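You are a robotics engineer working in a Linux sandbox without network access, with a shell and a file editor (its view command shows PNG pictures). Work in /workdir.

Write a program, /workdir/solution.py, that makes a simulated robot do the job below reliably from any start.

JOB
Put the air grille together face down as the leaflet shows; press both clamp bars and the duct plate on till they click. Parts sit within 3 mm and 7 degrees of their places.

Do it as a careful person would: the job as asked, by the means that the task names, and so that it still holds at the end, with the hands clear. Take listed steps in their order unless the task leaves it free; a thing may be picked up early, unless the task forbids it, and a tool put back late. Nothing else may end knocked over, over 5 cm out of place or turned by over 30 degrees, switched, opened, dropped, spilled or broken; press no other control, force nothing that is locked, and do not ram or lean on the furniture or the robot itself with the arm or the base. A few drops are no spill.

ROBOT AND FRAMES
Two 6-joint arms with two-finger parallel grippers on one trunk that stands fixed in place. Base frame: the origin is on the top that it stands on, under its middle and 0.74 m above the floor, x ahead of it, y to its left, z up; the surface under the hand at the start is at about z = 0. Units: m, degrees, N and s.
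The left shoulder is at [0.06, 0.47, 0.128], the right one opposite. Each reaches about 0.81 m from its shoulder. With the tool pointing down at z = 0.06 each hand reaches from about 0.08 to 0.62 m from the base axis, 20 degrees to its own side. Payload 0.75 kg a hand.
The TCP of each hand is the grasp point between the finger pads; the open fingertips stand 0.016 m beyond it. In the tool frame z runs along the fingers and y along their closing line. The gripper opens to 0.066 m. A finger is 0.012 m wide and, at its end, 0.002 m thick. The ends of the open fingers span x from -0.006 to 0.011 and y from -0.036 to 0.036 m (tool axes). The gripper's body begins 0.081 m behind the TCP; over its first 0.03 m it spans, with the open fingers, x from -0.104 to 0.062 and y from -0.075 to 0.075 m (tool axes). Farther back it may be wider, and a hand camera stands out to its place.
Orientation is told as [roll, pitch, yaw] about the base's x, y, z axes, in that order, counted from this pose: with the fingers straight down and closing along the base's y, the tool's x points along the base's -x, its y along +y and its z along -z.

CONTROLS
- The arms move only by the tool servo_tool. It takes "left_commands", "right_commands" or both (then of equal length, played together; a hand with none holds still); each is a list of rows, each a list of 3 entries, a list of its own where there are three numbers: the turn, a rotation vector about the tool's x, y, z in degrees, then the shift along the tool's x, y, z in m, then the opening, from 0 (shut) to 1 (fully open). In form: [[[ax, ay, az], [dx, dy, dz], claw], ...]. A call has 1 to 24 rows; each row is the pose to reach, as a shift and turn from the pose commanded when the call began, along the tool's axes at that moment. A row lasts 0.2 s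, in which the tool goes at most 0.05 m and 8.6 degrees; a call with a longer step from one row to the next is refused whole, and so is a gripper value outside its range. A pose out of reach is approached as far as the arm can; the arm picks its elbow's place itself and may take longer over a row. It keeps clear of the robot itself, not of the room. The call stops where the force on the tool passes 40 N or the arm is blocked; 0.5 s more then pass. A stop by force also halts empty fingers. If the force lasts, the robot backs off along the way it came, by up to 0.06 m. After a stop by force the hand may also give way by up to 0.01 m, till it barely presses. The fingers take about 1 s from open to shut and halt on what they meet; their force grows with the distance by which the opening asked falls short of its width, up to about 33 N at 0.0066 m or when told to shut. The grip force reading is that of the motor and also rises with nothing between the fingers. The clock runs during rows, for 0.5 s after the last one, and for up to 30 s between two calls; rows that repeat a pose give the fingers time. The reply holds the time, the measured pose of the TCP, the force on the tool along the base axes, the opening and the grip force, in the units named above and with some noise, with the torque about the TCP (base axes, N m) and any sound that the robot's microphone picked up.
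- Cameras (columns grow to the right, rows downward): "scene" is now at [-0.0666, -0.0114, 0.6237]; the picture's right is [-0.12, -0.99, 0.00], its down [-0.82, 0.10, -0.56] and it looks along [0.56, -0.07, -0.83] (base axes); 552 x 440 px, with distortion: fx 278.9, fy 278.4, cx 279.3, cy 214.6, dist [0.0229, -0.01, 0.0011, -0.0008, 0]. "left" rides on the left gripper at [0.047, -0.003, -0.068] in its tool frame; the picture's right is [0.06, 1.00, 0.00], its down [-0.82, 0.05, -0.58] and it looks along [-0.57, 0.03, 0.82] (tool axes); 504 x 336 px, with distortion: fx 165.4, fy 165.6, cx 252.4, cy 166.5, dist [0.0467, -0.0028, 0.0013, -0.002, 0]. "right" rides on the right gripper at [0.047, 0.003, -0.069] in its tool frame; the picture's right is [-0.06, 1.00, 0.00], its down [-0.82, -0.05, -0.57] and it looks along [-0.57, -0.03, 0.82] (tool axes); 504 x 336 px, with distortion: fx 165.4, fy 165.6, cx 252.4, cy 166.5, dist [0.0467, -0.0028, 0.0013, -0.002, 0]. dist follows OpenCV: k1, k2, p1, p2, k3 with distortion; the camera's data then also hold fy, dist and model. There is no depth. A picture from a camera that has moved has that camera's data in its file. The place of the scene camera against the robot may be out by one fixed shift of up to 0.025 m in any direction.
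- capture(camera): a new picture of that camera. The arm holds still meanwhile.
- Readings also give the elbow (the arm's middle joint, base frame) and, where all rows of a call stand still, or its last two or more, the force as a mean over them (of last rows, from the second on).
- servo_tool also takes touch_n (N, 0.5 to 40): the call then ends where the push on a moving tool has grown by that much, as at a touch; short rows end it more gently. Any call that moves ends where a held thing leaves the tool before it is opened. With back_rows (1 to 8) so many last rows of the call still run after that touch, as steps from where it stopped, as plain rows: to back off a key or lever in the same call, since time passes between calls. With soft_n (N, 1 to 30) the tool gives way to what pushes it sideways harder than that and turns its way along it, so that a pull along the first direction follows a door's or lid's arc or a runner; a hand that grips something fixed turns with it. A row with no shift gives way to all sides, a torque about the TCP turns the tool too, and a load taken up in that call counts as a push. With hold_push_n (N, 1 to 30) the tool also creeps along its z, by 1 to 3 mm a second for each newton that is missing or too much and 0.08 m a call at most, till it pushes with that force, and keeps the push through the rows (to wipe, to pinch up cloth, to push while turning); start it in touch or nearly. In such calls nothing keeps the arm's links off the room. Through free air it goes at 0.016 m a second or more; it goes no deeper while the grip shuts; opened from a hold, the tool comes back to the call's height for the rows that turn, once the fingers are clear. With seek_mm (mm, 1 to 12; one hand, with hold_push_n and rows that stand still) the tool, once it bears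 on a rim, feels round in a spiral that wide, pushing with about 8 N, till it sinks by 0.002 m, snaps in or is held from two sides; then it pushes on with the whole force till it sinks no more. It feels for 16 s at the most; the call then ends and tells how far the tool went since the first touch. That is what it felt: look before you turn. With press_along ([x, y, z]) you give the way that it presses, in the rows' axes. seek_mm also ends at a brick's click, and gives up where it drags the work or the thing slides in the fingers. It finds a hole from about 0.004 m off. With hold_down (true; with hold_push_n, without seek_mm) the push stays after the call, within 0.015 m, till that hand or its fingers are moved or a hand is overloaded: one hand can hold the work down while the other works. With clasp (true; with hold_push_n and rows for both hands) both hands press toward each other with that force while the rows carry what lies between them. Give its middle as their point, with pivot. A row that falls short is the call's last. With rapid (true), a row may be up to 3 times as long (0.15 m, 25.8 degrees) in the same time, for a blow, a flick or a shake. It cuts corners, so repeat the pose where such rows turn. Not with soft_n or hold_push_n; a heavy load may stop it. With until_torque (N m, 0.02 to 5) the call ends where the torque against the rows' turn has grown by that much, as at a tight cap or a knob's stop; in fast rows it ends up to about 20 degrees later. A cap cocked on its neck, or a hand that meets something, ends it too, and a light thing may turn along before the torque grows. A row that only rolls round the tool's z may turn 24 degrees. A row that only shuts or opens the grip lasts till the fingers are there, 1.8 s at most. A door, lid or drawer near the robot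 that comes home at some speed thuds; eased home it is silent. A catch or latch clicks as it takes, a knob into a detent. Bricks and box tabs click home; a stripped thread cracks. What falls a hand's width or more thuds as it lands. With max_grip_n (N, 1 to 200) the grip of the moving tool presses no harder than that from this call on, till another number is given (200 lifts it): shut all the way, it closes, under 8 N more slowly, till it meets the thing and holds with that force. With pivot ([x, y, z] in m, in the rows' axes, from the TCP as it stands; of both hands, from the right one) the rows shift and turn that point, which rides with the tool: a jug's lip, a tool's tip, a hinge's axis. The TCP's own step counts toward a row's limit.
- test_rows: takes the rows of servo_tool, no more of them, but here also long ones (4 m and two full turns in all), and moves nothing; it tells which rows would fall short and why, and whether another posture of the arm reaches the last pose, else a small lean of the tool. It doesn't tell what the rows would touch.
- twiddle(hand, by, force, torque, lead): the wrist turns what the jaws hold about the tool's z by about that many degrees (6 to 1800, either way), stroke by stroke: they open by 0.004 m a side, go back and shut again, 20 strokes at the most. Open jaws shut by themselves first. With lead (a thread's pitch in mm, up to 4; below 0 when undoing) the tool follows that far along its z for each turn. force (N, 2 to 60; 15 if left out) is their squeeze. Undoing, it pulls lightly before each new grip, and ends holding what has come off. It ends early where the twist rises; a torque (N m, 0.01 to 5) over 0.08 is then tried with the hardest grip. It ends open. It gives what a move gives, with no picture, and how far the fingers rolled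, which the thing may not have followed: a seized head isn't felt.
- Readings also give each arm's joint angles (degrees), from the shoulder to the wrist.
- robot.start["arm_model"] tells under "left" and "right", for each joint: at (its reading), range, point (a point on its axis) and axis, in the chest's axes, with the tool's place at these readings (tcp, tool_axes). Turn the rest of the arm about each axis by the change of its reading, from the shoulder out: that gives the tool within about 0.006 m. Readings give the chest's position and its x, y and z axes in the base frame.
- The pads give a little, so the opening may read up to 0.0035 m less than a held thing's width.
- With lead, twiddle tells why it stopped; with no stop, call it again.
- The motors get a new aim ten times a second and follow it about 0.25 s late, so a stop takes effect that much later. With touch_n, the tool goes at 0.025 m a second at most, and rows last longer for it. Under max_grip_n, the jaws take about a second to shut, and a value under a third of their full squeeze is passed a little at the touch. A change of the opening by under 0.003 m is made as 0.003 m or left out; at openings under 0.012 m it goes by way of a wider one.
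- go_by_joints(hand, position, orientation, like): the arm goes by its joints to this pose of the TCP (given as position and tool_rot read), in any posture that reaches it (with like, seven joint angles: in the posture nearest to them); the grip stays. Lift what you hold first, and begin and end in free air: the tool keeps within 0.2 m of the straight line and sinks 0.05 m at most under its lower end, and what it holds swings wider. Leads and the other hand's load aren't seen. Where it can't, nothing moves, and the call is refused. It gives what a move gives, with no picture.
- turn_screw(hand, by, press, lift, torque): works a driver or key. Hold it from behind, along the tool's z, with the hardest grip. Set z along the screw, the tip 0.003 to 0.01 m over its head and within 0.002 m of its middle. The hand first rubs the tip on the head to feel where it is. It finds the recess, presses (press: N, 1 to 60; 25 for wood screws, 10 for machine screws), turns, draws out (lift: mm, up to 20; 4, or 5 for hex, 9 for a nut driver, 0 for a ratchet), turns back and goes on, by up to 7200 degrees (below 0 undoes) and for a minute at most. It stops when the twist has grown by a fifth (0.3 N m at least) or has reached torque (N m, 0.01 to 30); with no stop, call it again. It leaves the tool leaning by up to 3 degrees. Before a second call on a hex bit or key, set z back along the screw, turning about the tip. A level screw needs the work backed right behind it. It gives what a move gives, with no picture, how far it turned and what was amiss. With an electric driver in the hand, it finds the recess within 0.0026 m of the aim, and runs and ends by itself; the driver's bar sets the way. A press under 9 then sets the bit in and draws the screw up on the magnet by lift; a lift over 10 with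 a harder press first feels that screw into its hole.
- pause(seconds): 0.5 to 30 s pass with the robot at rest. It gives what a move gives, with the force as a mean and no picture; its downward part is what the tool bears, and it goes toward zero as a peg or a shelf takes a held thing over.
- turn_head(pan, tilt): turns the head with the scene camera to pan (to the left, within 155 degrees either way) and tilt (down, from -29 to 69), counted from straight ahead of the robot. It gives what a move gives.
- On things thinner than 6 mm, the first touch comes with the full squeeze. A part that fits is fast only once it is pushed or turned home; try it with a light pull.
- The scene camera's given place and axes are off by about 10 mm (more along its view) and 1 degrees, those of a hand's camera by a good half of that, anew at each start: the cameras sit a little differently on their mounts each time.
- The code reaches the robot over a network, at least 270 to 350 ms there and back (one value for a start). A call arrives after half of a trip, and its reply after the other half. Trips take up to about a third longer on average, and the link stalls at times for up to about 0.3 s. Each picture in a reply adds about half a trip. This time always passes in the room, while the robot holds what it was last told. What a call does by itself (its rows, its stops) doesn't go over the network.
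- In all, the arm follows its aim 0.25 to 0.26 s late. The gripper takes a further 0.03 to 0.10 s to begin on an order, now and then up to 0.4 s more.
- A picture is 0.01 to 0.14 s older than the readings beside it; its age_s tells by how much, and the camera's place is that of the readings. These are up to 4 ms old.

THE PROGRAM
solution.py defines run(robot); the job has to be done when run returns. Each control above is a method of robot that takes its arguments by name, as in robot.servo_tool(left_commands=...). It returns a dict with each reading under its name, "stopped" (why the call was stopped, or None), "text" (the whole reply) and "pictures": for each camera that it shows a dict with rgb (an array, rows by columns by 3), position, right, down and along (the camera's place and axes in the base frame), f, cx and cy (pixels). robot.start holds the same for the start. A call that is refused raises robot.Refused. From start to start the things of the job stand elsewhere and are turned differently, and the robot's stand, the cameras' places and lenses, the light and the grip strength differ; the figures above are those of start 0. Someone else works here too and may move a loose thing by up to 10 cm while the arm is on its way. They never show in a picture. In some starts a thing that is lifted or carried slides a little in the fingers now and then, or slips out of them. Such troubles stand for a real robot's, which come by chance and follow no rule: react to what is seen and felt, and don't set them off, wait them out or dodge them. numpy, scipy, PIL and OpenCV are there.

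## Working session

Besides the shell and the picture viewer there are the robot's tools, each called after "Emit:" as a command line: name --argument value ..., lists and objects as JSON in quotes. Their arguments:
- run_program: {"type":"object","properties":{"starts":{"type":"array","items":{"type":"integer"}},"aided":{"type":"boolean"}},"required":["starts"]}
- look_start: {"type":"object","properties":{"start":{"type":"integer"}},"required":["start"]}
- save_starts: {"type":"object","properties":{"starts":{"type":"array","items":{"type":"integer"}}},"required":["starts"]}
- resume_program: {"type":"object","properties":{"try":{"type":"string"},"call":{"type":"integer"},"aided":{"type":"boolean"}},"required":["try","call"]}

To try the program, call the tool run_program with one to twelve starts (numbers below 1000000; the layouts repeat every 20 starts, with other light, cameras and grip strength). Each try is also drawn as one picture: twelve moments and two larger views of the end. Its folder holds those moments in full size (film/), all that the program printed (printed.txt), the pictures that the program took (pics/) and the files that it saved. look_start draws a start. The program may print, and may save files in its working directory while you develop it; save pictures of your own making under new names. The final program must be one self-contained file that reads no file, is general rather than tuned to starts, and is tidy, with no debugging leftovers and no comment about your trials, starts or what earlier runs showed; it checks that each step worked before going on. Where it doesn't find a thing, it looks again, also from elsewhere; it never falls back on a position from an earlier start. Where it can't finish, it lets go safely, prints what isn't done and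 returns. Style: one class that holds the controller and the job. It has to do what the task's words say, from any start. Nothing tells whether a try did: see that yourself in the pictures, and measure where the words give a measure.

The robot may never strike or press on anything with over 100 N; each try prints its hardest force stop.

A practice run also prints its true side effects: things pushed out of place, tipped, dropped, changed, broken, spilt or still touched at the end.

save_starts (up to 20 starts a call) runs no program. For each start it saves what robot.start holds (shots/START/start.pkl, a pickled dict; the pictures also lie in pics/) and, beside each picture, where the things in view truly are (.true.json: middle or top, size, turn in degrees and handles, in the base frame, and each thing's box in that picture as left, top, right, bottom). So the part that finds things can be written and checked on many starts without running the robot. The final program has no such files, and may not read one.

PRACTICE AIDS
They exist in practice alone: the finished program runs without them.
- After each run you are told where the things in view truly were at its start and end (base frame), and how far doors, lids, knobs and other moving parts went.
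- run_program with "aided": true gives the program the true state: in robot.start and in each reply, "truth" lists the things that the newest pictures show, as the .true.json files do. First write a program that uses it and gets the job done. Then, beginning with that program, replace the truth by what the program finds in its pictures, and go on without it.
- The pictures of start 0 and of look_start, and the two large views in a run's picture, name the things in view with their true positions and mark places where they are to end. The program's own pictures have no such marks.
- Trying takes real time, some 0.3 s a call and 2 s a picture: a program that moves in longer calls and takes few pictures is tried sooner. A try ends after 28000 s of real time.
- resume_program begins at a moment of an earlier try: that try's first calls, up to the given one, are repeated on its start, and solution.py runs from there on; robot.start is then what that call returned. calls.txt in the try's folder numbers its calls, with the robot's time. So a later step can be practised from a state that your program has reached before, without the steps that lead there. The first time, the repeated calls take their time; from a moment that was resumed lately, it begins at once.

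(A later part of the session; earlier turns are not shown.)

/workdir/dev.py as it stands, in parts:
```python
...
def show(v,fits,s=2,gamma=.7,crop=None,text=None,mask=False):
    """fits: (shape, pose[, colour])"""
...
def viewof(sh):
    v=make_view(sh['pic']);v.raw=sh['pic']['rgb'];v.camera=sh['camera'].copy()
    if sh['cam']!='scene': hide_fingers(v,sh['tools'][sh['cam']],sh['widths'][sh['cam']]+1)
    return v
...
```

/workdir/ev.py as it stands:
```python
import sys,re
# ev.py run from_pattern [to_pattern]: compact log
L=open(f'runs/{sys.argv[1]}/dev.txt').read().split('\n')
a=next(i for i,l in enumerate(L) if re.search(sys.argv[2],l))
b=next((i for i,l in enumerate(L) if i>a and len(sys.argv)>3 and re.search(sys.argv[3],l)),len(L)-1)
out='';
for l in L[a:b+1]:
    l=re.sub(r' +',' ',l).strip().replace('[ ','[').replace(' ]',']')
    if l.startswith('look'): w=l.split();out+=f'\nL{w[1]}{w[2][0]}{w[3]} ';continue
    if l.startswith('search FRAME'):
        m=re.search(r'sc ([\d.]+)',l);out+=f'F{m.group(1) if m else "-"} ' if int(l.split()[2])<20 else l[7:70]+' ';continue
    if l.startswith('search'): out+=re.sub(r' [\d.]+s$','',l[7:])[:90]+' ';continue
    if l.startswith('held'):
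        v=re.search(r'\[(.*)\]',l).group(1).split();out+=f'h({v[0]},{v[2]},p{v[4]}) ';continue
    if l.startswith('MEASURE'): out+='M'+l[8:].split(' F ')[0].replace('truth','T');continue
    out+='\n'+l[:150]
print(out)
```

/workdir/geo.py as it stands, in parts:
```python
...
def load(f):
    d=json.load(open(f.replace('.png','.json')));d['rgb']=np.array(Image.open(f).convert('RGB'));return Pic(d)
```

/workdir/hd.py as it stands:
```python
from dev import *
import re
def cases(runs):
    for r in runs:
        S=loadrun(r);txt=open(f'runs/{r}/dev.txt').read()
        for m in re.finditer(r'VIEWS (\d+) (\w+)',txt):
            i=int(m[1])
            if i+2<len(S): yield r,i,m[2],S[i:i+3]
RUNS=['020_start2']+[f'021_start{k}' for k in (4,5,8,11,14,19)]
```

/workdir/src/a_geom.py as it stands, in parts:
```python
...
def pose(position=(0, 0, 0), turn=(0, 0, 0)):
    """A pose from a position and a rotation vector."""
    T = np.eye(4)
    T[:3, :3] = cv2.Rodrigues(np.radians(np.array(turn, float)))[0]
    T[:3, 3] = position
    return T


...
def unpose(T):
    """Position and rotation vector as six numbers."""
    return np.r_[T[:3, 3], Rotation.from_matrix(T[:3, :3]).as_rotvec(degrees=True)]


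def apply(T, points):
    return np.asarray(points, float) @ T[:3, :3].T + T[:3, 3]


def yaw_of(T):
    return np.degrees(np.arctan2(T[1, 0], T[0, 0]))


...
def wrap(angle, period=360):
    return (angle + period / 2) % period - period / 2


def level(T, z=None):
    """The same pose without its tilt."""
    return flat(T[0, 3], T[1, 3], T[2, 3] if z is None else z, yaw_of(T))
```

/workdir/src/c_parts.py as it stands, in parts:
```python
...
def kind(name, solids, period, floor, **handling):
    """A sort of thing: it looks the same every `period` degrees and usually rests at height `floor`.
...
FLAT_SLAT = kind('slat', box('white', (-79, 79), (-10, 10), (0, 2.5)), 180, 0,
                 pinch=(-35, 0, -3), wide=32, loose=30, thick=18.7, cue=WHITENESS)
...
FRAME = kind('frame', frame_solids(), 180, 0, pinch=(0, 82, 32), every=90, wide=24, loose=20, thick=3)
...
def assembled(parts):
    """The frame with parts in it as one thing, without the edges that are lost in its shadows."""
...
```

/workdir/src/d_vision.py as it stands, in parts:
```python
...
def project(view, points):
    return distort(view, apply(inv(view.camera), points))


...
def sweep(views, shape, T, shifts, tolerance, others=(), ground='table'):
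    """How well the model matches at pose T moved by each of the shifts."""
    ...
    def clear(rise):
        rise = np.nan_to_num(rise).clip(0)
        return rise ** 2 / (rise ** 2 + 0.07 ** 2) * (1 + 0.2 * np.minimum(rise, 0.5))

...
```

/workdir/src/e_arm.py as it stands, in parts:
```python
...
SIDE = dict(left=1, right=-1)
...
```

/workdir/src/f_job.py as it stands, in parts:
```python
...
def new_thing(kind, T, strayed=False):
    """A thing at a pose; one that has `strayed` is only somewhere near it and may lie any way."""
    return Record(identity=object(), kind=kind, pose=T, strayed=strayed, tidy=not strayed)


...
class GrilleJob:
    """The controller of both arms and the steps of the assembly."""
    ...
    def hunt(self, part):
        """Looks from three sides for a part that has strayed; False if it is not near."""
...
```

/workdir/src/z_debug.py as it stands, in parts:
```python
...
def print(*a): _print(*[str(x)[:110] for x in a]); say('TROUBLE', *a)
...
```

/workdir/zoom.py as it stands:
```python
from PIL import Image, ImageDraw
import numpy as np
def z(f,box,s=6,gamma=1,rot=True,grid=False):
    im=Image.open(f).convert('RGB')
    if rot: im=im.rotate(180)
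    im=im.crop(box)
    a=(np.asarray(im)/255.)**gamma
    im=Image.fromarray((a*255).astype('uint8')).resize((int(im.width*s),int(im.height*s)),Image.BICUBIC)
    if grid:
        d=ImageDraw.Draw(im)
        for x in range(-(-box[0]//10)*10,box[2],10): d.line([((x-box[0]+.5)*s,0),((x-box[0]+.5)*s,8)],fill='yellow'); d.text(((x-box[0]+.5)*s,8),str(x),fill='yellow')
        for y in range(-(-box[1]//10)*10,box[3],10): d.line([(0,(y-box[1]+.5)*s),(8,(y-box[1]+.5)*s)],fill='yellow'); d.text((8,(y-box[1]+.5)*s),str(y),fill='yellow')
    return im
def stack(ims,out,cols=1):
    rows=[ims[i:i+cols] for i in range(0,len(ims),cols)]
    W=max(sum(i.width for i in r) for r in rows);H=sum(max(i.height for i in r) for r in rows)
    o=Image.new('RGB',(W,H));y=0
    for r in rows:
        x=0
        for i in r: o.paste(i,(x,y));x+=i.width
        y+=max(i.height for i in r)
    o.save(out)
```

View /workdir/v/a.png

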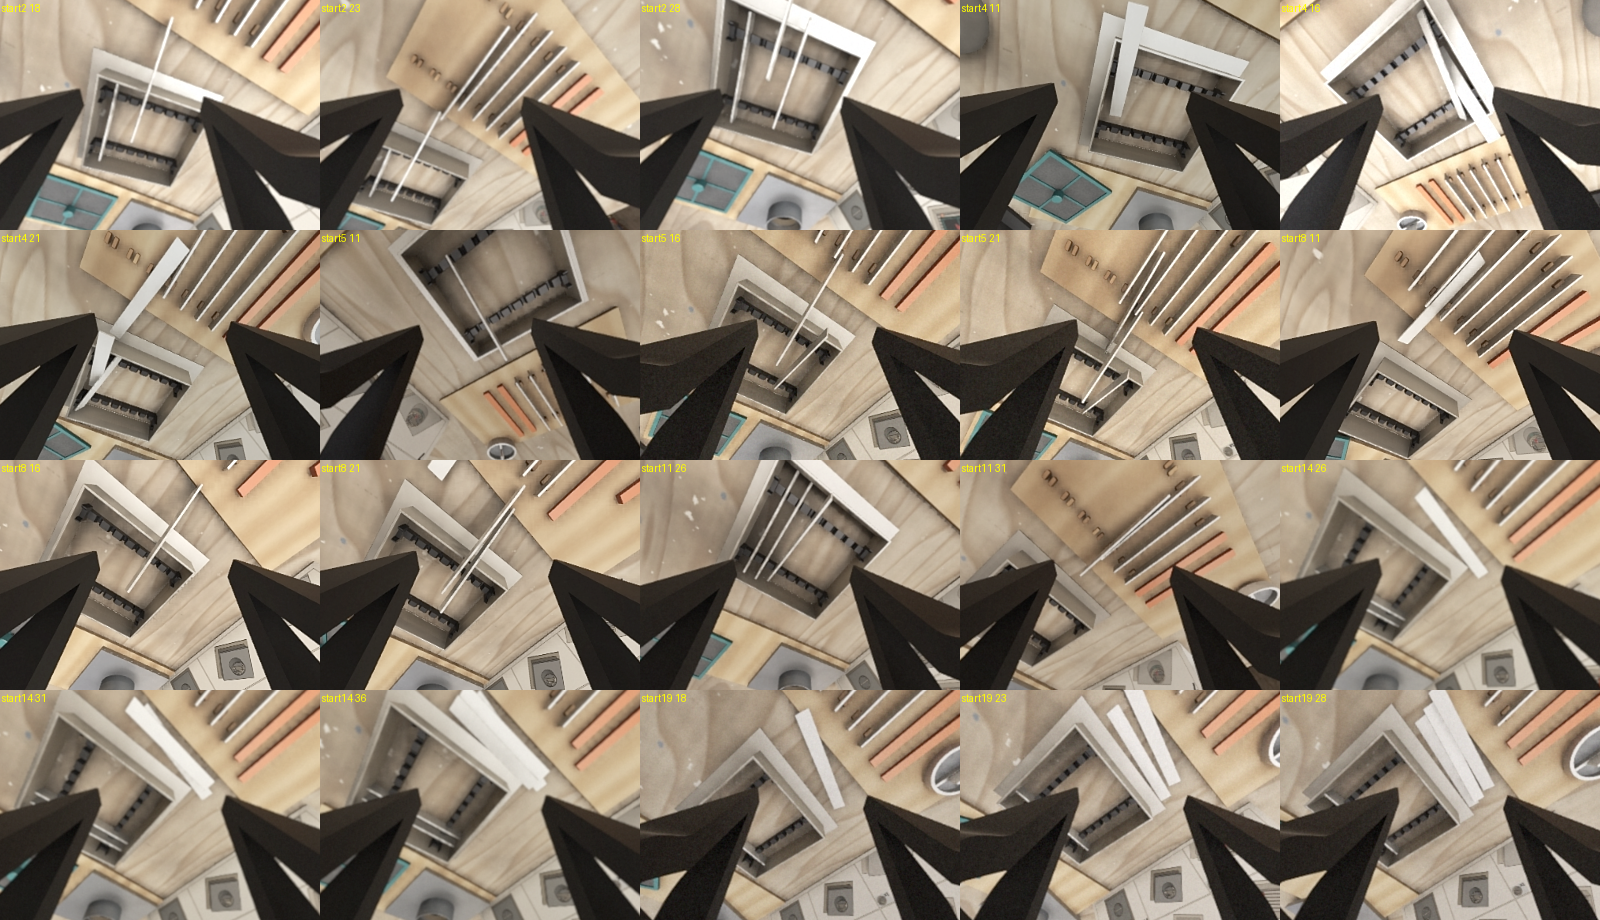

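```bash
cd /workdir && cat >> hd.py <<'EOF'
exec(open('src/f_job.py').read())
def job_of(S):
    j=GrilleJob.__new__(GrilleJob);sh=S[0]
    j.arms={h:Record(held=None) for h in SIDE}
    j.fitted=[Record(kind=globals()[n],seat=T) for n,T in sh['fitted']]
    j.frame=new_thing(assembled(j.fitted) if j.fitted else FRAME,sh['frame'])
    j.loose=[new_thing(globals()[n],T,s) for n,T,s in sh['loose']]
    j.views=[viewof(s) for s in S];j.look_all_round=lambda T:j.views
    return j
def truths(S,name):
    T={}
    for s in S:
        for t in s['truth']:
            if t['name'].endswith(name): T[tuple(np.round(np.array(t['centre'])*200))]=t
    return list(T.values())
EOF
cat > h2.py <<'EOF'
from hd import *
import multiprocessing as mp
_s=search;LAST=[]
def search(*a,**k):
    f=_s(*a,**k);LAST.append((a[1],f));return f
import hd;hd.search=search
def one(c):
    r,i,k,S=c;j=job_of(S);p=j.loose[0];t0=time.time();LAST.clear();lead=p.pose[:3,3].copy()
    ok=j.hunt(p);cc=apply(p.pose,(0,0,p.kind.top/2));t=min(truths(S,p.kind.name),key=lambda t:norm(np.array(t['centre'])*1000-cc))
    sc=' '.join(f"{kk.name[:2]}{'F' if kk is FLAT_SLAT else ''}:{[round(float(f.score),2) for f in fs[:3]]}" for kk,fs in LAST[1:])
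    Z=(inv(level(p.pose))@p.pose)
    txt=f"{r[4:]} {i} {k[:4]} {ok} {'FLAT' if p.kind is FLAT_SLAT else ''} err {(cc-np.array(t['centre'])*1000).round()} z{cc[2]:.0f} yaw {wrap(yaw_of(p.pose)-t['yaw']-90*('bar' in t['name']),p.kind.period):.0f} r/p {unpose(Z)[3:5].round()} T{t['tilt']} {sc} {time.time()-t0:.0f}s"
    return txt,[show(v,[(p.kind.shape,p.pose)] if ok else [],s=1,gamma=.8,crop=(90,40,410,270),text=f'{r[4:]} {i}') for v in j.views]
if __name__=='__main__':
    C=[c for c in cases(eval(sys.argv[2]) if len(sys.argv)>2 else RUNS) if re.search(sys.argv[1],f'{c[0][4:]} {c[1]} {c[2]}')]
    R=mp.Pool(2).map(one,C,1)
    for t,_ in R: print(t)
    pickle.dump([im for _,im in R],open('v/h2.pkl','wb'))
EOF
export OMP_NUM_THREADS=1 OPENBLAS_NUM_THREADS=1; timeout 570 python h2.py "SLAT"
```

```text
start2 18 SLAT True  err [ 2. -1.  1.] z50 yaw -1 r/p [  1. -23.] T23 sl:[0.67, 0.52, 0.49] slF:[0.44, 0.37, 0.29] 22s
start2 23 SLAT True  err [ 2. -2.  1.] z20 yaw -1 r/p [ 1. -0.] T0 sl:[0.68, 0.52, 0.5] slF:[0.3, 0.28, 0.28] 22s
start2 28 SLAT True  err [ 2. -2.  1.] z42 yaw -1 r/p [-1. 12.] T12 sl:[0.63, 0.51, 0.51] slF:[0.34, 0.32, 0.32] 22s
start4 11 SLAT True FLAT err [ 3. -1.  0.] z31 yaw 1 r/p [ 0. 21.] T92 sl:[0.42, 0.35, 0.34] slF:[0.69, 0.52, 0.47] 21s
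start4 16 SLAT True  err [  11. -114.  -21.] z-2 yaw -90 r/p [-44.  -1.] T0 sl:[0.67, 0.65, 0.64] slF:[0.49, 0.46, 0.36] 20s
start4 21 SLAT True FLAT err [ 1. -1.  1.] z16 yaw 1 r/p [-4.  7.] T91 sl:[0.49, 0.44, 0.39] slF:[0.84, 0.68, 0.67] 23s
start5 11 SLAT True  err [  46. -108.  -17.] z2 yaw 89 r/p [34.  0.] T0 sl:[0.72, 0.69, 0.67] slF:[0.56, 0.53, 0.52] 19s
start5 16 SLAT True  err [ 0. -2.  1.] z49 yaw 0 r/p [ 2. 22.] T22 sl:[0.68, 0.54, 0.54] slF:[0.5, 0.4, 0.34] 21s
start5 21 SLAT True  err [ 2. -3.  1.] z20 yaw 0 r/p [-7. -0.] T0 sl:[0.76, 0.7, 0.66] slF:[0.55, 0.43, 0.4] 21s
start8 11 SLAT True FLAT err [ 6. -2.  1.] z17 yaw -1 r/p [30.  1.] T57 sl:[0.48, 0.48, 0.43] slF:[0.55, 0.53, 0.46] 22s
start8 16 SLAT True FLAT err [ 9. -3. -4.] z12 yaw -2 r/p [16.  4.] T57 sl:[0.39, 0.39, 0.39] slF:[0.51, 0.5, 0.43] 23s
start8 21 SLAT True FLAT err [ 8. -1.  1.] z17 yaw -0 r/p [30.  0.] T57 sl:[0.47, 0.45, 0.44] slF:[0.69, 0.57, 0.51] 23s
start11 26 SLAT True  err [-0. -1.  1.] z33 yaw 0 r/p [ 9. 17.] T16 sl:[0.65, 0.52, 0.52] slF:[0.43, 0.39, 0.32] 22s
start11 31 SLAT False  err [-1. -7. 61.] z87 yaw -3 r/p [1. 1.] T5 sl:[0.39, 0.3, 0.29] slF:[0.28, 0.28, 0.28] 21s
start14 26 SLAT True FLAT err [4. 1. 0.] z2 yaw -0 r/p [-1. -1.] T90 sl:[0.35, 0.33, 0.32] slF:[0.84, 0.58, 0.56] 23s
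start14 31 SLAT True FLAT err [3. 1. 0.] z5 yaw 1 r/p [-2. -0.] T90 sl:[0.3, 0.28, 0.24] slF:[0.66, 0.48, 0.44] 23s
start14 36 SLAT True FLAT err [3. 2. 1.] z6 yaw 0 r/p [-2.  1.] T90 sl:[0.33, 0.33, 0.28] slF:[0.54, 0.43, 0.39] 23s
start19 18 SLAT True FLAT err [3. 2. 0.] z7 yaw 1 r/p [9. 3.] T98 sl:[0.52, 0.37, 0.36] slF:[0.9, 0.67, 0.64] 19s
start19 23 SLAT True FLAT err [2. 1. 0.] z7 yaw 1 r/p [12.  3.] T101 sl:[0.51, 0.46, 0.34] slF:[0.87, 0.8, 0.66] 20s
start19 28 SLAT True FLAT err [2. 1. 2.] z9 yaw 2 r/p [14.  2.] T104 sl:[0.38, 0.31, 0.29] slF:[0.71, 0.49, 0.47] 19s
```

```bash
cd /workdir && python - <<'EOF'
from dev import *
R=pickle.load(open('v/h2.pkl','rb'));stack([im for k in (4,6,10,13) for im in R[k]],'v/a.png',3)
EOF
export OMP_NUM_THREADS=1 OPENBLAS_NUM_THREADS=1; timeout 570 python h2.py "BAR|CASS|PLATE"; python ev.py 021_start5 "VIEWS 16" "VIEWS 21" | cut -c1-150; python ev.py 021_start8 "VIEWS 11" "VIEWS 21" | cut -c1-150
```

```text
start2 33 BAR True  err [ 2. -3.  1.] z9 yaw -1 r/p [-5. -0.] T3 cl:[0.67, 0.46, 0.42] 12s
start2 38 CASS True  err [ 3. -2. -0.] z49 yaw -0 r/p [22.  1.] T21 fi:[0.5, 0.3, 0.3] 27s
start2 43 PLAT True  err [ 2. -2.  1.] z69 yaw 2 r/p [13. 11.] T17 du:[0.6, 0.35, 0.33] 32s
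start4 26 BAR True  err [2. 2. 2.] z17 yaw -23 r/p [-4.  1.] T90 cl:[0.72, 0.67, 0.62] 12s
start4 31 CASS False  err [ 6.  2. 41.] z97 yaw 1 r/p [-2.  1.] T0 fi:[0.42, 0.27, 0.23] 24s
start4 36 PLAT True  err [6. 2. 1.] z33 yaw 1 r/p [ 1. -0.] T0 du:[0.61, 0.31] 29s
start5 30 BAR True  err [-0. -4.  3.] z10 yaw -1 r/p [ 4. -2.] T2 cl:[0.73, 0.51, 0.45] 11s
start5 35 CASS False  err [-4. 24. 22.] z84 yaw 1 r/p [ 2. -3.] T5 fi:[0.43, 0.27, 0.26] 20s
start5 40 PLAT True  err [-4. -4.  2.] z64 yaw 1 r/p [12.  8.] T14 du:[0.62, 0.33, 0.23] 28s
start8 26 BAR True  err [ 7. -2.  2.] z17 yaw 68 r/p [ 7. -3.] T88 cl:[0.77, 0.63, 0.62] 11s
start8 31 CASS False  err [ 5.  6. 17.] z81 yaw 2 r/p [-1. -3.] T19 fi:[0.39, 0.26, 0.22] 23s
start8 36 PLAT True  err [ 6. -2.  3.] z62 yaw 2 r/p [17.  7.] T18 du:[0.48, 0.3, 0.29] 28s
start11 38 BAR True  err [-3.  2.  0.] z11 yaw -0 r/p [ 0. -4.] T4 cl:[0.63, 0.56, 0.42] 11s
start11 43 CASS True  err [-2.  2. -1.] z20 yaw -0 r/p [-0.  0.] T0 fi:[0.66, 0.4, 0.4] 24s
start11 48 PLAT True  err [-2.  2.  1.] z65 yaw -1 r/p [5. 3.] T6 du:[0.63, 0.37, 0.34] 31s
start14 41 BAR True  err [3. 2. 1.] z48 yaw -1 r/p [-3. 27.] T25 cl:[0.5, 0.31, 0.3] 12s
start14 46 CASS False  err [ 1.  4. 37.] z93 yaw 0 r/p [1. 2.] T0 fi:[0.4, 0.26, 0.21] 23s
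start14 51 PLAT True  err [ 3. -2.  0.] z57 yaw 0 r/p [10.  6.] T12 du:[0.6, 0.3, 0.26] 27s
start19 33 BAR False  err [ 3.  1. 32.] z70 yaw 1 r/p [-1. -2.] T8 cl:[0.45, 0.36, 0.35] 11s
start19 38 CASS True  err [5. 2. 0.] z21 yaw 0 r/p [-0.  0.] T0 fi:[0.62, 0.41, 0.4] 24s
start19 43 PLAT False  err [ 7.  6. 17.] z84 yaw -3 r/p [-2.  4.] T6 du:[0.42, 0.24, 0.22] 26s

VIEWS 16 SLAT
L16l#55 
L17l#57 
L18l#59 
L19l#61 SLAT 12 sc 0.86 d [0.6 0.8 0.4 0. 0. -0.1] [0.7] 
PLAN left SLAT 0 lean 10 at [227.7 215.3 9.4 0. 0. 91.] tidy True
L20l#63 SLAT 6 sc 0.85 d [-0.2 -0.6 0.1 0.3 0.4 0.1] [] 
grip left 0 -> 1.9 #65 33.2
DROP 0.36 [272.9 133.8 86.6 0.9 -1.3 89.2]
VIEWS 21 SLAT

VIEWS 11 SLAT
L11l#36 
L12l#38 
L13l#40 
L14l#42 SLAT 12 sc 0.89 d [-1. -0.7 0.1 -0.1 0.3 0.2] [] 
PLAN left SLAT 0 lean 10 at [202.6 268.8 9.1 0. 0. 82.4] tidy True
L15l#44 SLAT 6 sc 0.84 d [1.1 -0.2 1.1 -0. -0.2 0.1] [0.2] 
grip left 0 -> 1.7 #47 32.4
DROP 0.73 [317.1 67.8 90. 3. -2.3 86.2]
VIEWS 16 SLAT
L16l#53 
L17l#55 
L18l#57 
L19l#59 SLAT 12 sc 0.88 d [-0.8 -2.1 1.4 -0.1 0.2 0.] [] 
PLAN left SLAT 0 lean 10 at [231.7 265.1 10.4 0. 0. 82.3] tidy True
L20l#61 SLAT 6 sc 0.85 d [1.2 0.5 -0.1 -0.1 0.1 0.2] [] 
grip left 0 -> 1.7 #66 31.7
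DROP 0.66 [306.8 91.3 84.7 3. -2.2 85.7]
VIEWS 21 SLAT
```

View /workdir/v/a.png

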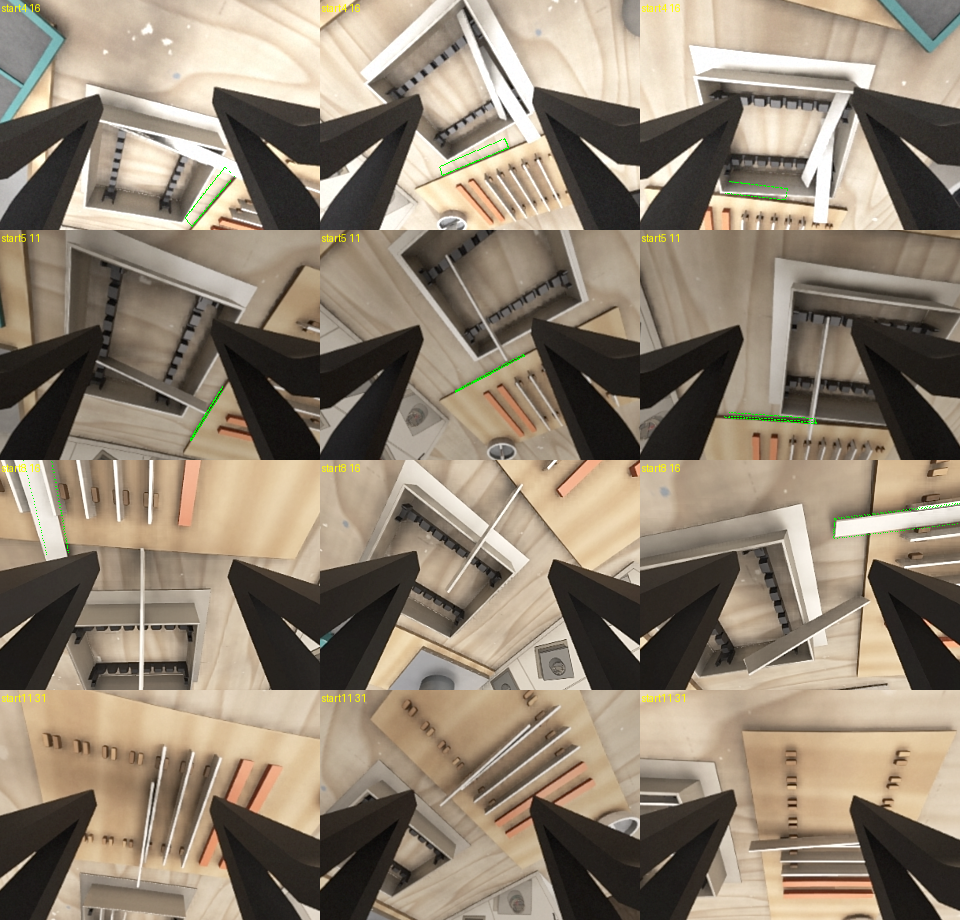

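```bash
cd /workdir && cat > h3.py <<'EOF'
from hd import *
import multiprocessing as mp
_s=search;LAST=[]
def search(*a,**k):
    f=_s(*a,**k);LAST.append((a[1],f));return f
import hd;hd.search=search
def one(c):
    r,i,k,S=c;j=job_of(S);p=j.loose[0];LAST.clear();j.hunt(p);out=[]
    for kk,fs in LAST[1:]:
        for f in fs[:4]:
            if f.score<.38: continue
            cc=apply(f.pose,(0,0,kk.top/2));t=min(truths(S,kk.name),key=lambda t:norm(np.array(t['centre'])*1000-cc));e=inv(f.pose)[:3,:3]@(np.array(t['centre'])*1000-cc)
            s=sweep(j.views,kk.shape,f.pose,np.outer((0,-40,40),f.pose[:3,0]),2)
            tint=[]
            for v in j.views:
                u,w=np.clip(project(v,apply(f.pose,[(x,0,kk.top) for x in range(-70,71,10)])).round(),0,v.size-1).astype(int).T
                L=np.log(v.rgb+20);ok=~v.hidden[w,u]
                if ok.sum()>3: tint.append(np.median(L[w,u][ok],0)-np.median(L[::4,::4][~v.hidden[::4,::4]],0))
            tint=np.median(tint,0) if tint else np.zeros(3)
            out.append((norm(e[1:])<9,abs(e[0])<10,f.score,s[1:].max()/s[0],tint[2],tint[2]-tint[0],f'{r[4:]} {i}'))
    return out
C=[c for c in cases(RUNS) if c[2]=='SLAT']
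R=sum(mp.Pool(2).map(one,C,1),[])
for name,sel in (('true',lambda o:o[0] and o[1]),('slid',lambda o:o[0] and not o[1]),('false',lambda o:not o[0])):
    L=sorted([o for o in R if sel(o)],key=lambda o:-o[2]);print(name,len(L))
    print(' | '.join(f'{o[2]:.2f} r{o[3]:.2f} b{o[4]:.2f} c{o[5]:.2f}' for o in L[:26]))
EOF
export OMP_NUM_THREADS=1 OPENBLAS_NUM_THREADS=1; timeout 570 python h3.py
```

```text
true 31
0.90 r0.66 b0.50 c0.24 | 0.87 r0.70 b0.48 c0.21 | 0.84 r0.65 b0.50 c0.24 | 0.84 r0.67 b0.44 c0.25 | 0.80 r0.64 b0.47 c0.22 | 0.76 r0.74 b0.38 c0.24 | 0.71 r0.65 b0.46 c0.22 | 0.70 r0.67 b0.46 c0.22 | 0.69 r0.69 b0.51 c0.24 | 0.69 r0.66 b0.42 c0.21 | 0.68 r0.67 b0.47 c0.23 | 0.68 r0.74 b0.29 c0.20 | 0.67 r0.68 b0.43 c0.20 | 0.67 r0.65 b0.37 c0.18 | 0.66 r0.70 b0.53 c0.24 | 0.66 r0.98 b0.48 c0.21 | 0.65 r0.73 b0.32 c0.20 | 0.63 r0.71 b0.41 c0.20 | 0.55 r0.72 b0.45 c0.24 | 0.54 r0.73 b0.36 c0.21 | 0.54 r0.67 b0.55 c0.25 | 0.52 r0.98 b0.29 c0.20 | 0.52 r0.59 b0.48 c0.23 | 0.51 r0.60 b0.46 c0.20 | 0.49 r0.85 b0.35 c0.20 | 0.48 r0.87 b0.53 c0.24
slid 38
0.68 r0.94 b0.44 c0.25 | 0.67 r0.94 b0.50 c0.24 | 0.67 r1.58 b0.44 c0.25 | 0.66 r0.94 b0.34 c0.24 | 0.66 r1.20 b0.44 c0.25 | 0.65 r0.90 b0.48 c0.22 | 0.64 r0.99 b0.50 c0.25 | 0.58 r1.07 b0.50 c0.23 | 0.56 r1.47 b0.51 c0.23 | 0.56 r1.23 b0.50 c0.26 | 0.55 r0.93 b-0.77 c-0.04 | 0.54 r0.95 b0.48 c0.24 | 0.53 r1.07 b0.05 c0.12 | 0.52 r0.97 b0.29 c0.19 | 0.52 r0.89 b0.43 c0.22 | 0.52 r1.42 b0.24 c0.21 | 0.52 r1.04 b0.43 c0.20 | 0.51 r1.34 b0.33 c0.16 | 0.51 r0.88 b0.34 c0.15 | 0.51 r1.45 b0.49 c0.23 | 0.50 r1.09 b0.49 c0.28 | 0.50 r1.25 b0.51 c0.24 | 0.50 r0.93 b0.25 c0.15 | 0.49 r1.15 b0.41 c0.19 | 0.47 r1.28 b0.43 c0.22 | 0.47 r1.01 b0.36 c0.19
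false 37
0.72 r0.98 b-0.73 c-0.23 | 0.69 r1.13 b-0.78 c-0.23 | 0.67 r0.99 b-0.64 c-0.14 | 0.65 r0.98 b-0.44 c-0.09 | 0.64 r1.02 b-0.71 c-0.22 | 0.64 r1.03 b-0.80 c-0.19 | 0.63 r1.12 b-0.99 c-0.25 | 0.62 r0.85 b-1.23 c-0.65 | 0.57 r0.85 b-0.38 c0.08 | 0.56 r0.85 b0.10 c-0.10 | 0.53 r0.95 b0.14 c-0.06 | 0.52 r0.95 b0.16 c-0.05 | 0.51 r0.87 b-0.02 c-0.19 | 0.51 r0.67 b0.41 c0.27 | 0.50 r0.91 b0.02 c-0.19 | 0.49 r1.01 b-1.02 c-0.49 | 0.49 r0.87 b0.11 c0.09 | 0.48 r1.05 b0.13 c-0.07 | 0.48 r0.76 b0.33 c0.20 | 0.48 r0.74 b-0.13 c-0.28 | 0.47 r1.07 b0.46 c0.22 | 0.47 r0.77 b0.22 c0.17 | 0.46 r0.79 b-0.27 c0.12 | 0.45 r0.76 b-0.23 c0.06 | 0.43 r0.81 b-0.19 c0.07 | 0.43 r0.85 b-0.38 c0.07
```

```bash
cd /workdir; ls; cat build.sh; wc -l src/*
```

```text
build.sh
dev.py
ev.py
explore_body.py
frame_cal.pkl
frame_cal2.pkl
geo.py
h0.pkl
h0.py
h1.pkl
h1.py
h2.py
h3.py
hd.py
j1.py
j2.py
j3.py
j4.py
k0.pkl
k0.py
k1.py
k2.py
k2f.py
kin.py
lay.py
lg.py
lib0.py
m1.py
m2.py
m3.py
m4.py
m5.py
m6.py
m7.py
m8.py
mont.py
pics
runs
sh.py
shots
shp.py
solution.py
src
src_v1
src_v2
src_v3
start0
t1.pkl
t1.py
t10.py
t11.py
t2.py
t3.py
t4.py
t5.py
t6.py
t7.py
t8.py
t9.py
t_new.py
tr.py
u1.py
u2.py
u3.py
u4.py
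undefined.py
v
x_collect.py
x_fine.py
x_press.py
zoom.py
#!/bin/bash
cd /workdir
if [ "$1" = dev ]; then cat src/[a-f]_*.py src/z_debug.py | sed "s/^#DROPS/$2/" > solution.py; else cat src/[a-f]_*.py > solution.py; fi
python -c "import ast;ast.parse(open('solution.py').read())"; wc -l solution.py; python undefined.py solution.py
   57 src/a_geom.py
   93 src/b_shape.py
   94 src/c_parts.py
  311 src/d_vision.py
  131 src/e_arm.py
  739 src/f_job.py
  120 src/z_debug.py
 1545 total
```

```bash
cd /workdir; cat src/a_geom.py src/b_shape.py src/c_parts.py
```

```text
"""Puts the air grille together: slats, clamp bars, filter cassette, duct plate, draught shutter.

Every part is a small solid model whose edges are fitted to the camera pictures. A part in the
hand is steered into place by measuring it and its seat in one and the same picture.
Lengths are in millimetres and angles in degrees, except in the calls to the robot.
"""
import re
from functools import partial
from itertools import product
from types import SimpleNamespace as Record

import cv2
import numpy as np
from numpy.linalg import inv, norm
from scipy.optimize import least_squares
from scipy.spatial import ConvexHull
from scipy.spatial.transform import Rotation


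# ---------------------------------------------------------------- poses (4 x 4 matrices)

def pose(position=(0, 0, 0), turn=(0, 0, 0)):
    """A pose from a position and a rotation vector."""
    T = np.eye(4)
    T[:3, :3] = cv2.Rodrigues(np.radians(np.array(turn, float)))[0]
    T[:3, 3] = position
    return T


def flat(x=0, y=0, z=0, yaw=0):
    return pose((x, y, z), (0, 0, yaw))


def unpose(T):
    """Position and rotation vector as six numbers."""
    return np.r_[T[:3, 3], Rotation.from_matrix(T[:3, :3]).as_rotvec(degrees=True)]


def apply(T, points):
    return np.asarray(points, float) @ T[:3, :3].T + T[:3, 3]


def yaw_of(T):
    return np.degrees(np.arctan2(T[1, 0], T[0, 0]))


def tilt_of(T):
    return np.degrees(np.arccos(np.clip(T[2, 2], -1, 1)))


def wrap(angle, period=360):
    return (angle + period / 2) % period - period / 2


def level(T, z=None):
    """The same pose without its tilt."""
    return flat(T[0, 3], T[1, 3], T[2, 3] if z is None else z, yaw_of(T))

# ---------------------------------------------------------------- solid models

PAINT = dict(table=(170, 150, 125), board=(185, 145, 95), white=(220, 212, 198), black=(55, 53, 50),
             orange=(200, 100, 62), teal=(72, 125, 115), mesh=(68, 65, 61), steel=(150, 150, 150),
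             flap=(90, 90, 90), shadow=(60, 58, 55))


def box(paint, xs, ys, zs):
    return [(np.array([(x, y, z) for x in xs for y in ys for z in zs], float), paint)]


def prism(paint, section, axis, ends):
    return [(np.array([np.insert(p, axis, e) for p in np.array(section, float) for e in ends]), paint)]


def disc(paint, radius, zs, sides=24):
    angles = np.arange(sides) * 2 * np.pi / sides
    return prism(paint, radius * np.c_[np.cos(angles), np.sin(angles)], 2, zs)


def ring(paint, radii, zs, sides=24):
    angles = np.array([0, 0, 1, 1]) * 2 * np.pi / sides
    section = np.tile(radii, 2)[:, None] * np.c_[np.cos(angles), np.sin(angles)]
    return around(prism(paint, section, 2, zs), sides)


def moved(solids, T):
    return [(apply(T, corners), paint) for corners, paint in solids]


def around(solids, copies):
    return [s for k in range(copies) for s in moved(solids, flat(yaw=360 * k / copies))]


def model(solids, spacing=2.5):
    """Convex solids as face planes for ray casting, with points spread along their edges."""
    faces, points, spans = [], [], []
    for corners, _ in solids:
        planes = ConvexHull(corners).equations
        planes = planes[np.unique(planes.round(5) + 0.0, axis=0, return_index=True)[1]]
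        faces.append(planes)
        on = (abs(corners @ planes[:, :3].T + planes[:, 3]) < 1e-4).astype(int)
        for i, j in np.argwhere(np.triu(on @ on.T == 2, 1)):
            count = max(1, int(norm(corners[j] - corners[i]) / spacing))
            span = (corners[j] - corners[i]) / count
            points += [corners[i] + (k + 0.5) * span for k in range(count)]
            spans += [span] * count
    # The few edges across a long thin part are all that tells where it ends, so they count for more.
    spans = np.array(spans)
    lengthwise = abs(spans[:, 0]) > abs(spans[:, 1:]).max(1)
    crosswise = abs(spans[:, 1]) > abs(spans[:, ::2]).max(1)
    emphasis = np.where(crosswise, np.clip(lengthwise.sum() / max(3 * crosswise.sum(), 1), 1, 16), 1)
    most = max(map(len, faces))
    middles = np.array([corners.mean(0) for corners, _ in solids])
    return Record(solids=solids, planes=np.array([np.resize(f, (most, 4)) for f in faces]),
                  points=np.array(points), spans=spans, emphasis=emphasis, middles=middles,
                  radii=np.array([norm(c - m, axis=1).max() for (c, _), m in zip(solids, middles)]),
                  colours=np.array([PAINT[paint] for _, paint in solids], float))


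def only(shape, keep):
    """The model with just some of its edge points."""
    return Record(**{**vars(shape), **{key: vars(shape)[key][keep] for key in ('points', 'spans', 'emphasis')}})


def buried(bodies, points):
    """How many of the points lie inside (model, pose) bodies."""
    return sum((np.einsum('ijk,lk->lij', shape.planes, np.c_[points, np.ones(len(points))] @ inv(T).T) < 0)
               .all(2).any(1).sum() for shape, T in bodies)


def cast(bodies, eye, rays):
    """Depth, colour and normal where unit rays from the eye first meet (model, pose) bodies."""
    depth = np.full(len(rays), np.inf)
    colour, normal = np.zeros((2, len(rays), 3))
    for shape, T in bodies:
        origin, local = apply(inv(T), eye), rays @ T[:3, :3]
        towards = shape.middles - origin
        ray, solid = np.nonzero((towards ** 2).sum(1) - (local @ towards.T) ** 2 < shape.radii ** 2)
        planes = shape.planes[solid]
        slope = np.einsum('ijk,ik->ij', planes[..., :3], local[ray]) + 1e-12
        reach = -(shape.planes[..., :3] @ origin + shape.planes[..., 3])[solid] / slope
        entries = np.where(slope < 0, reach, -np.inf)
        entry = entries.max(1)
        hit = np.flatnonzero((entry > 0) & (entry < np.where(slope > 0, reach, np.inf).min(1))
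                             & (entry < depth[ray]))
        hit = hit[np.argsort(-entry[hit])]
        depth[ray[hit]] = entry[hit]
        colour[ray[hit]] = shape.colours[solid[hit]]
        normal[ray[hit]] = planes[hit, entries[hit].argmax(1), :3] @ T[:3, :3].T
    return depth, colour, normal


# ---------------------------------------------------------------- the parts (origin: middle of the underside)

def frame_solids():
    """The slots run along x; the combs and the seats of the clamp bars lie at x = -50 and 50."""
    wall = prism('white', [(80, 3), (84, 3), (84, 44), (81.1, 44), (80, 40)], 0, (-84, 84))
    solids = around(wall + box('white', (-105, 105), (80, 105), (0, 3)), 4)
    comb = box('black', (45, 55), (-80, 80), (3, 4))
    for y in range(-70, 71, 20):
        tooth = [(y + s * w, z) for s in (-1, 1) for w, z in ((7.85, 4), (7.85, 12), (5.85, 16))]
        comb += prism('black', tooth, 0, (45, 55))
    for ys in ((-80, -74), (74, 80)):
        comb += box('black', (43.35, 56.65), ys, (12, 24))
        for s in (-1, 1):
            post = [(50 + s * w, z) for w, z in ((6.65, 12), (10.35, 12), (10.35, 33.4), (8.85, 33.4), (6.65, 29.9))]
            comb += prism('black', post, 1, ys)
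    return solids + around(comb, 2)


def cassette_solids():
    quarter = box('teal', (-79, 71.5), (71.5, 79), (0, 8)) + box('teal', (10, 71.5), (-2.9, 2.9), (1, 8))
    return around(quarter, 4) + disc('teal', 11, (1, 24)) + box('mesh', (-71.5, 71.5), (-71.5, 71.5), (1, 5.6))


def plate_solids():
    return (box('steel', (-88.5, 88.5), (-88.5, 88.5), (0, 11)) + ring('steel', (37.6, 40), (11, 46))
            + ring('steel', (33.3, 37.6), (11, 23.5)))


def shutter_solids():
    """The tab runs along x."""
    return (ring('white', (31.5, 36), (0, 18)) + disc('flap', 31.5, (1, 7))
            + box('white', (-31.5, 31.5), (-2, 2), (2, 18)) + box('white', (-17.5, 17.5), (-2, 2), (18, 38)))


def finger_solids(opening, whole=False):
    """The fingertips in the tool frame or, if `whole`, all of the fingers that the camera sees."""
    tip = ((-2.2, 8.0), (0.3, 1.2), 16)
    pieces = [[tip, ((-10.7, 13.4), (2.4, 11.8), -10)]]
    if whole:
        pieces = [[tip, ((-20, 18), (3.5, 21), -36), ((-45, 18), (4, 26), -85)],
                  [((-20, 17), (4, 22), -33), ((-20, 21), (4, 34), -42), ((-20, 21), (4, 42), -85)]]
    return [(np.array([(x, side * (opening / 2 + y), z) for xs, ys, z in piece for x in xs for y in ys]), 'black')
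            for piece in pieces for side in (-1, 1)]


def kind(name, solids, period, floor, **handling):
    """A sort of thing: it looks the same every `period` degrees and usually rests at height `floor`.

    The fingertips take it at `pinch`, from directions `every` so many degrees and with at least `lean`, open by
    `wide` before and by `loose` after; they then read about `thick`. It enters its seat with its underside at
    height `mouth`. `cue` weighs red, green and blue so that it stands out from its surroundings.
    """
    shape = model(solids)
    size = np.ptp(shape.points, axis=0)
    return Record(identity=object(), name=name, shape=shape, period=period, floor=floor, top=size[2],
                  ground='board' if floor else 'table', radius=norm(shape.points[:, :2], axis=1).max(),
                  slim=size[0] > 5 * size[1], **{'every': 180, 'lean': 0, 'mouth': 44, **handling})


WHITENESS, REDNESS = (0, 0, 1), (2.5, -2.5, 0)
SLAT = kind('slat', box('white', (-79, 79), (-1.5, 1.5), (0, 20)), 180, 9,
            pinch=(-35, 0, 8), lean=10, wide=22, loose=9, thick=1.8, cue=WHITENESS)
FLAT_SLAT = kind('slat', box('white', (-79, 79), (-10, 10), (0, 2.5)), 180, 0,
                 pinch=(-35, 0, -3), wide=32, loose=30, thick=18.7, cue=WHITENESS)
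BAR = kind('clamp bar', box('orange', (-79.5, 79.5), (-6, 6), (0, 10)), 180, 9,
           pinch=(-36, 0, 2), lean=10, wide=26, loose=20, thick=10.7, cue=REDNESS)
SIDEWAYS_BAR = kind('clamp bar', box('orange', (-79.5, 79.5), (-5, 5), (0, 12)), 180, 9,
                    pinch=(-36, 0, 2), lean=10, wide=26, loose=20, thick=8.7, cue=REDNESS)
CASSETTE = kind('filter cassette', cassette_solids(), 90, 9, pinch=(0, 0, 11), every=15, wide=50, loose=36, thick=20.6)
PLATE = kind('duct plate', plate_solids(), 90, 9, pinch=(0, 38.8, 29), every=15, wide=26, loose=16, thick=2.2)
SHUTTER = kind('draught shutter', shutter_solids(), 180, 9, pinch=(0, 0, 23), wide=30, loose=16, thick=3.8, mouth=82)
FRAME = kind('frame', frame_solids(), 180, 0, pinch=(0, 82, 32), every=90, wide=24, loose=20, thick=3)
RACK = kind('row of slats', [s for k in range(-3, 4) for s in moved(SLAT.shape.solids, flat(0, 28 * k))], 180, 9)
# What a long part becomes by a quarter turn about its length.
SLAT.rolled, FLAT_SLAT.rolled, BAR.rolled, SIDEWAYS_BAR.rolled = FLAT_SLAT, SLAT, SIDEWAYS_BAR, BAR


def assembled(parts):
    """The frame with parts in it as one thing, without the edges that are lost in its shadows."""
    solids = list(FRAME.shape.solids)
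    for part in parts:
        solids += moved(part.kind.shape.solids, part.seat)
        if part.kind is SLAT:
            solids += moved(box('shadow', (-81, 81), (-20, 20), (-4, -3.5)), part.seat)
        if part.kind is PLATE:
            solids += moved(ring('shadow', (37.4, 37.6), (11, 45.8)) + disc('shadow', 37.5, (11, 23.6)), part.seat)
    shape = model(solids)
    shape.emphasis[:] = 1
    x, y, z = shape.points.T
    inside, radius = np.maximum(abs(x), abs(y)) < 82, np.hypot(x, y)
    shaded = inside & (z < 20) & (y < max([part.seat[1, 3] + 8 for part in parts if part.kind is SLAT], default=-99))
    shiny = (radius < 41) & (z > 46) & ((z < 81.9) | (radius > 37.7))
    return Record(**{**vars(FRAME), 'shape': only(shape, ~shaded & ~shiny & ((z > 0.6) | ~inside))})
```

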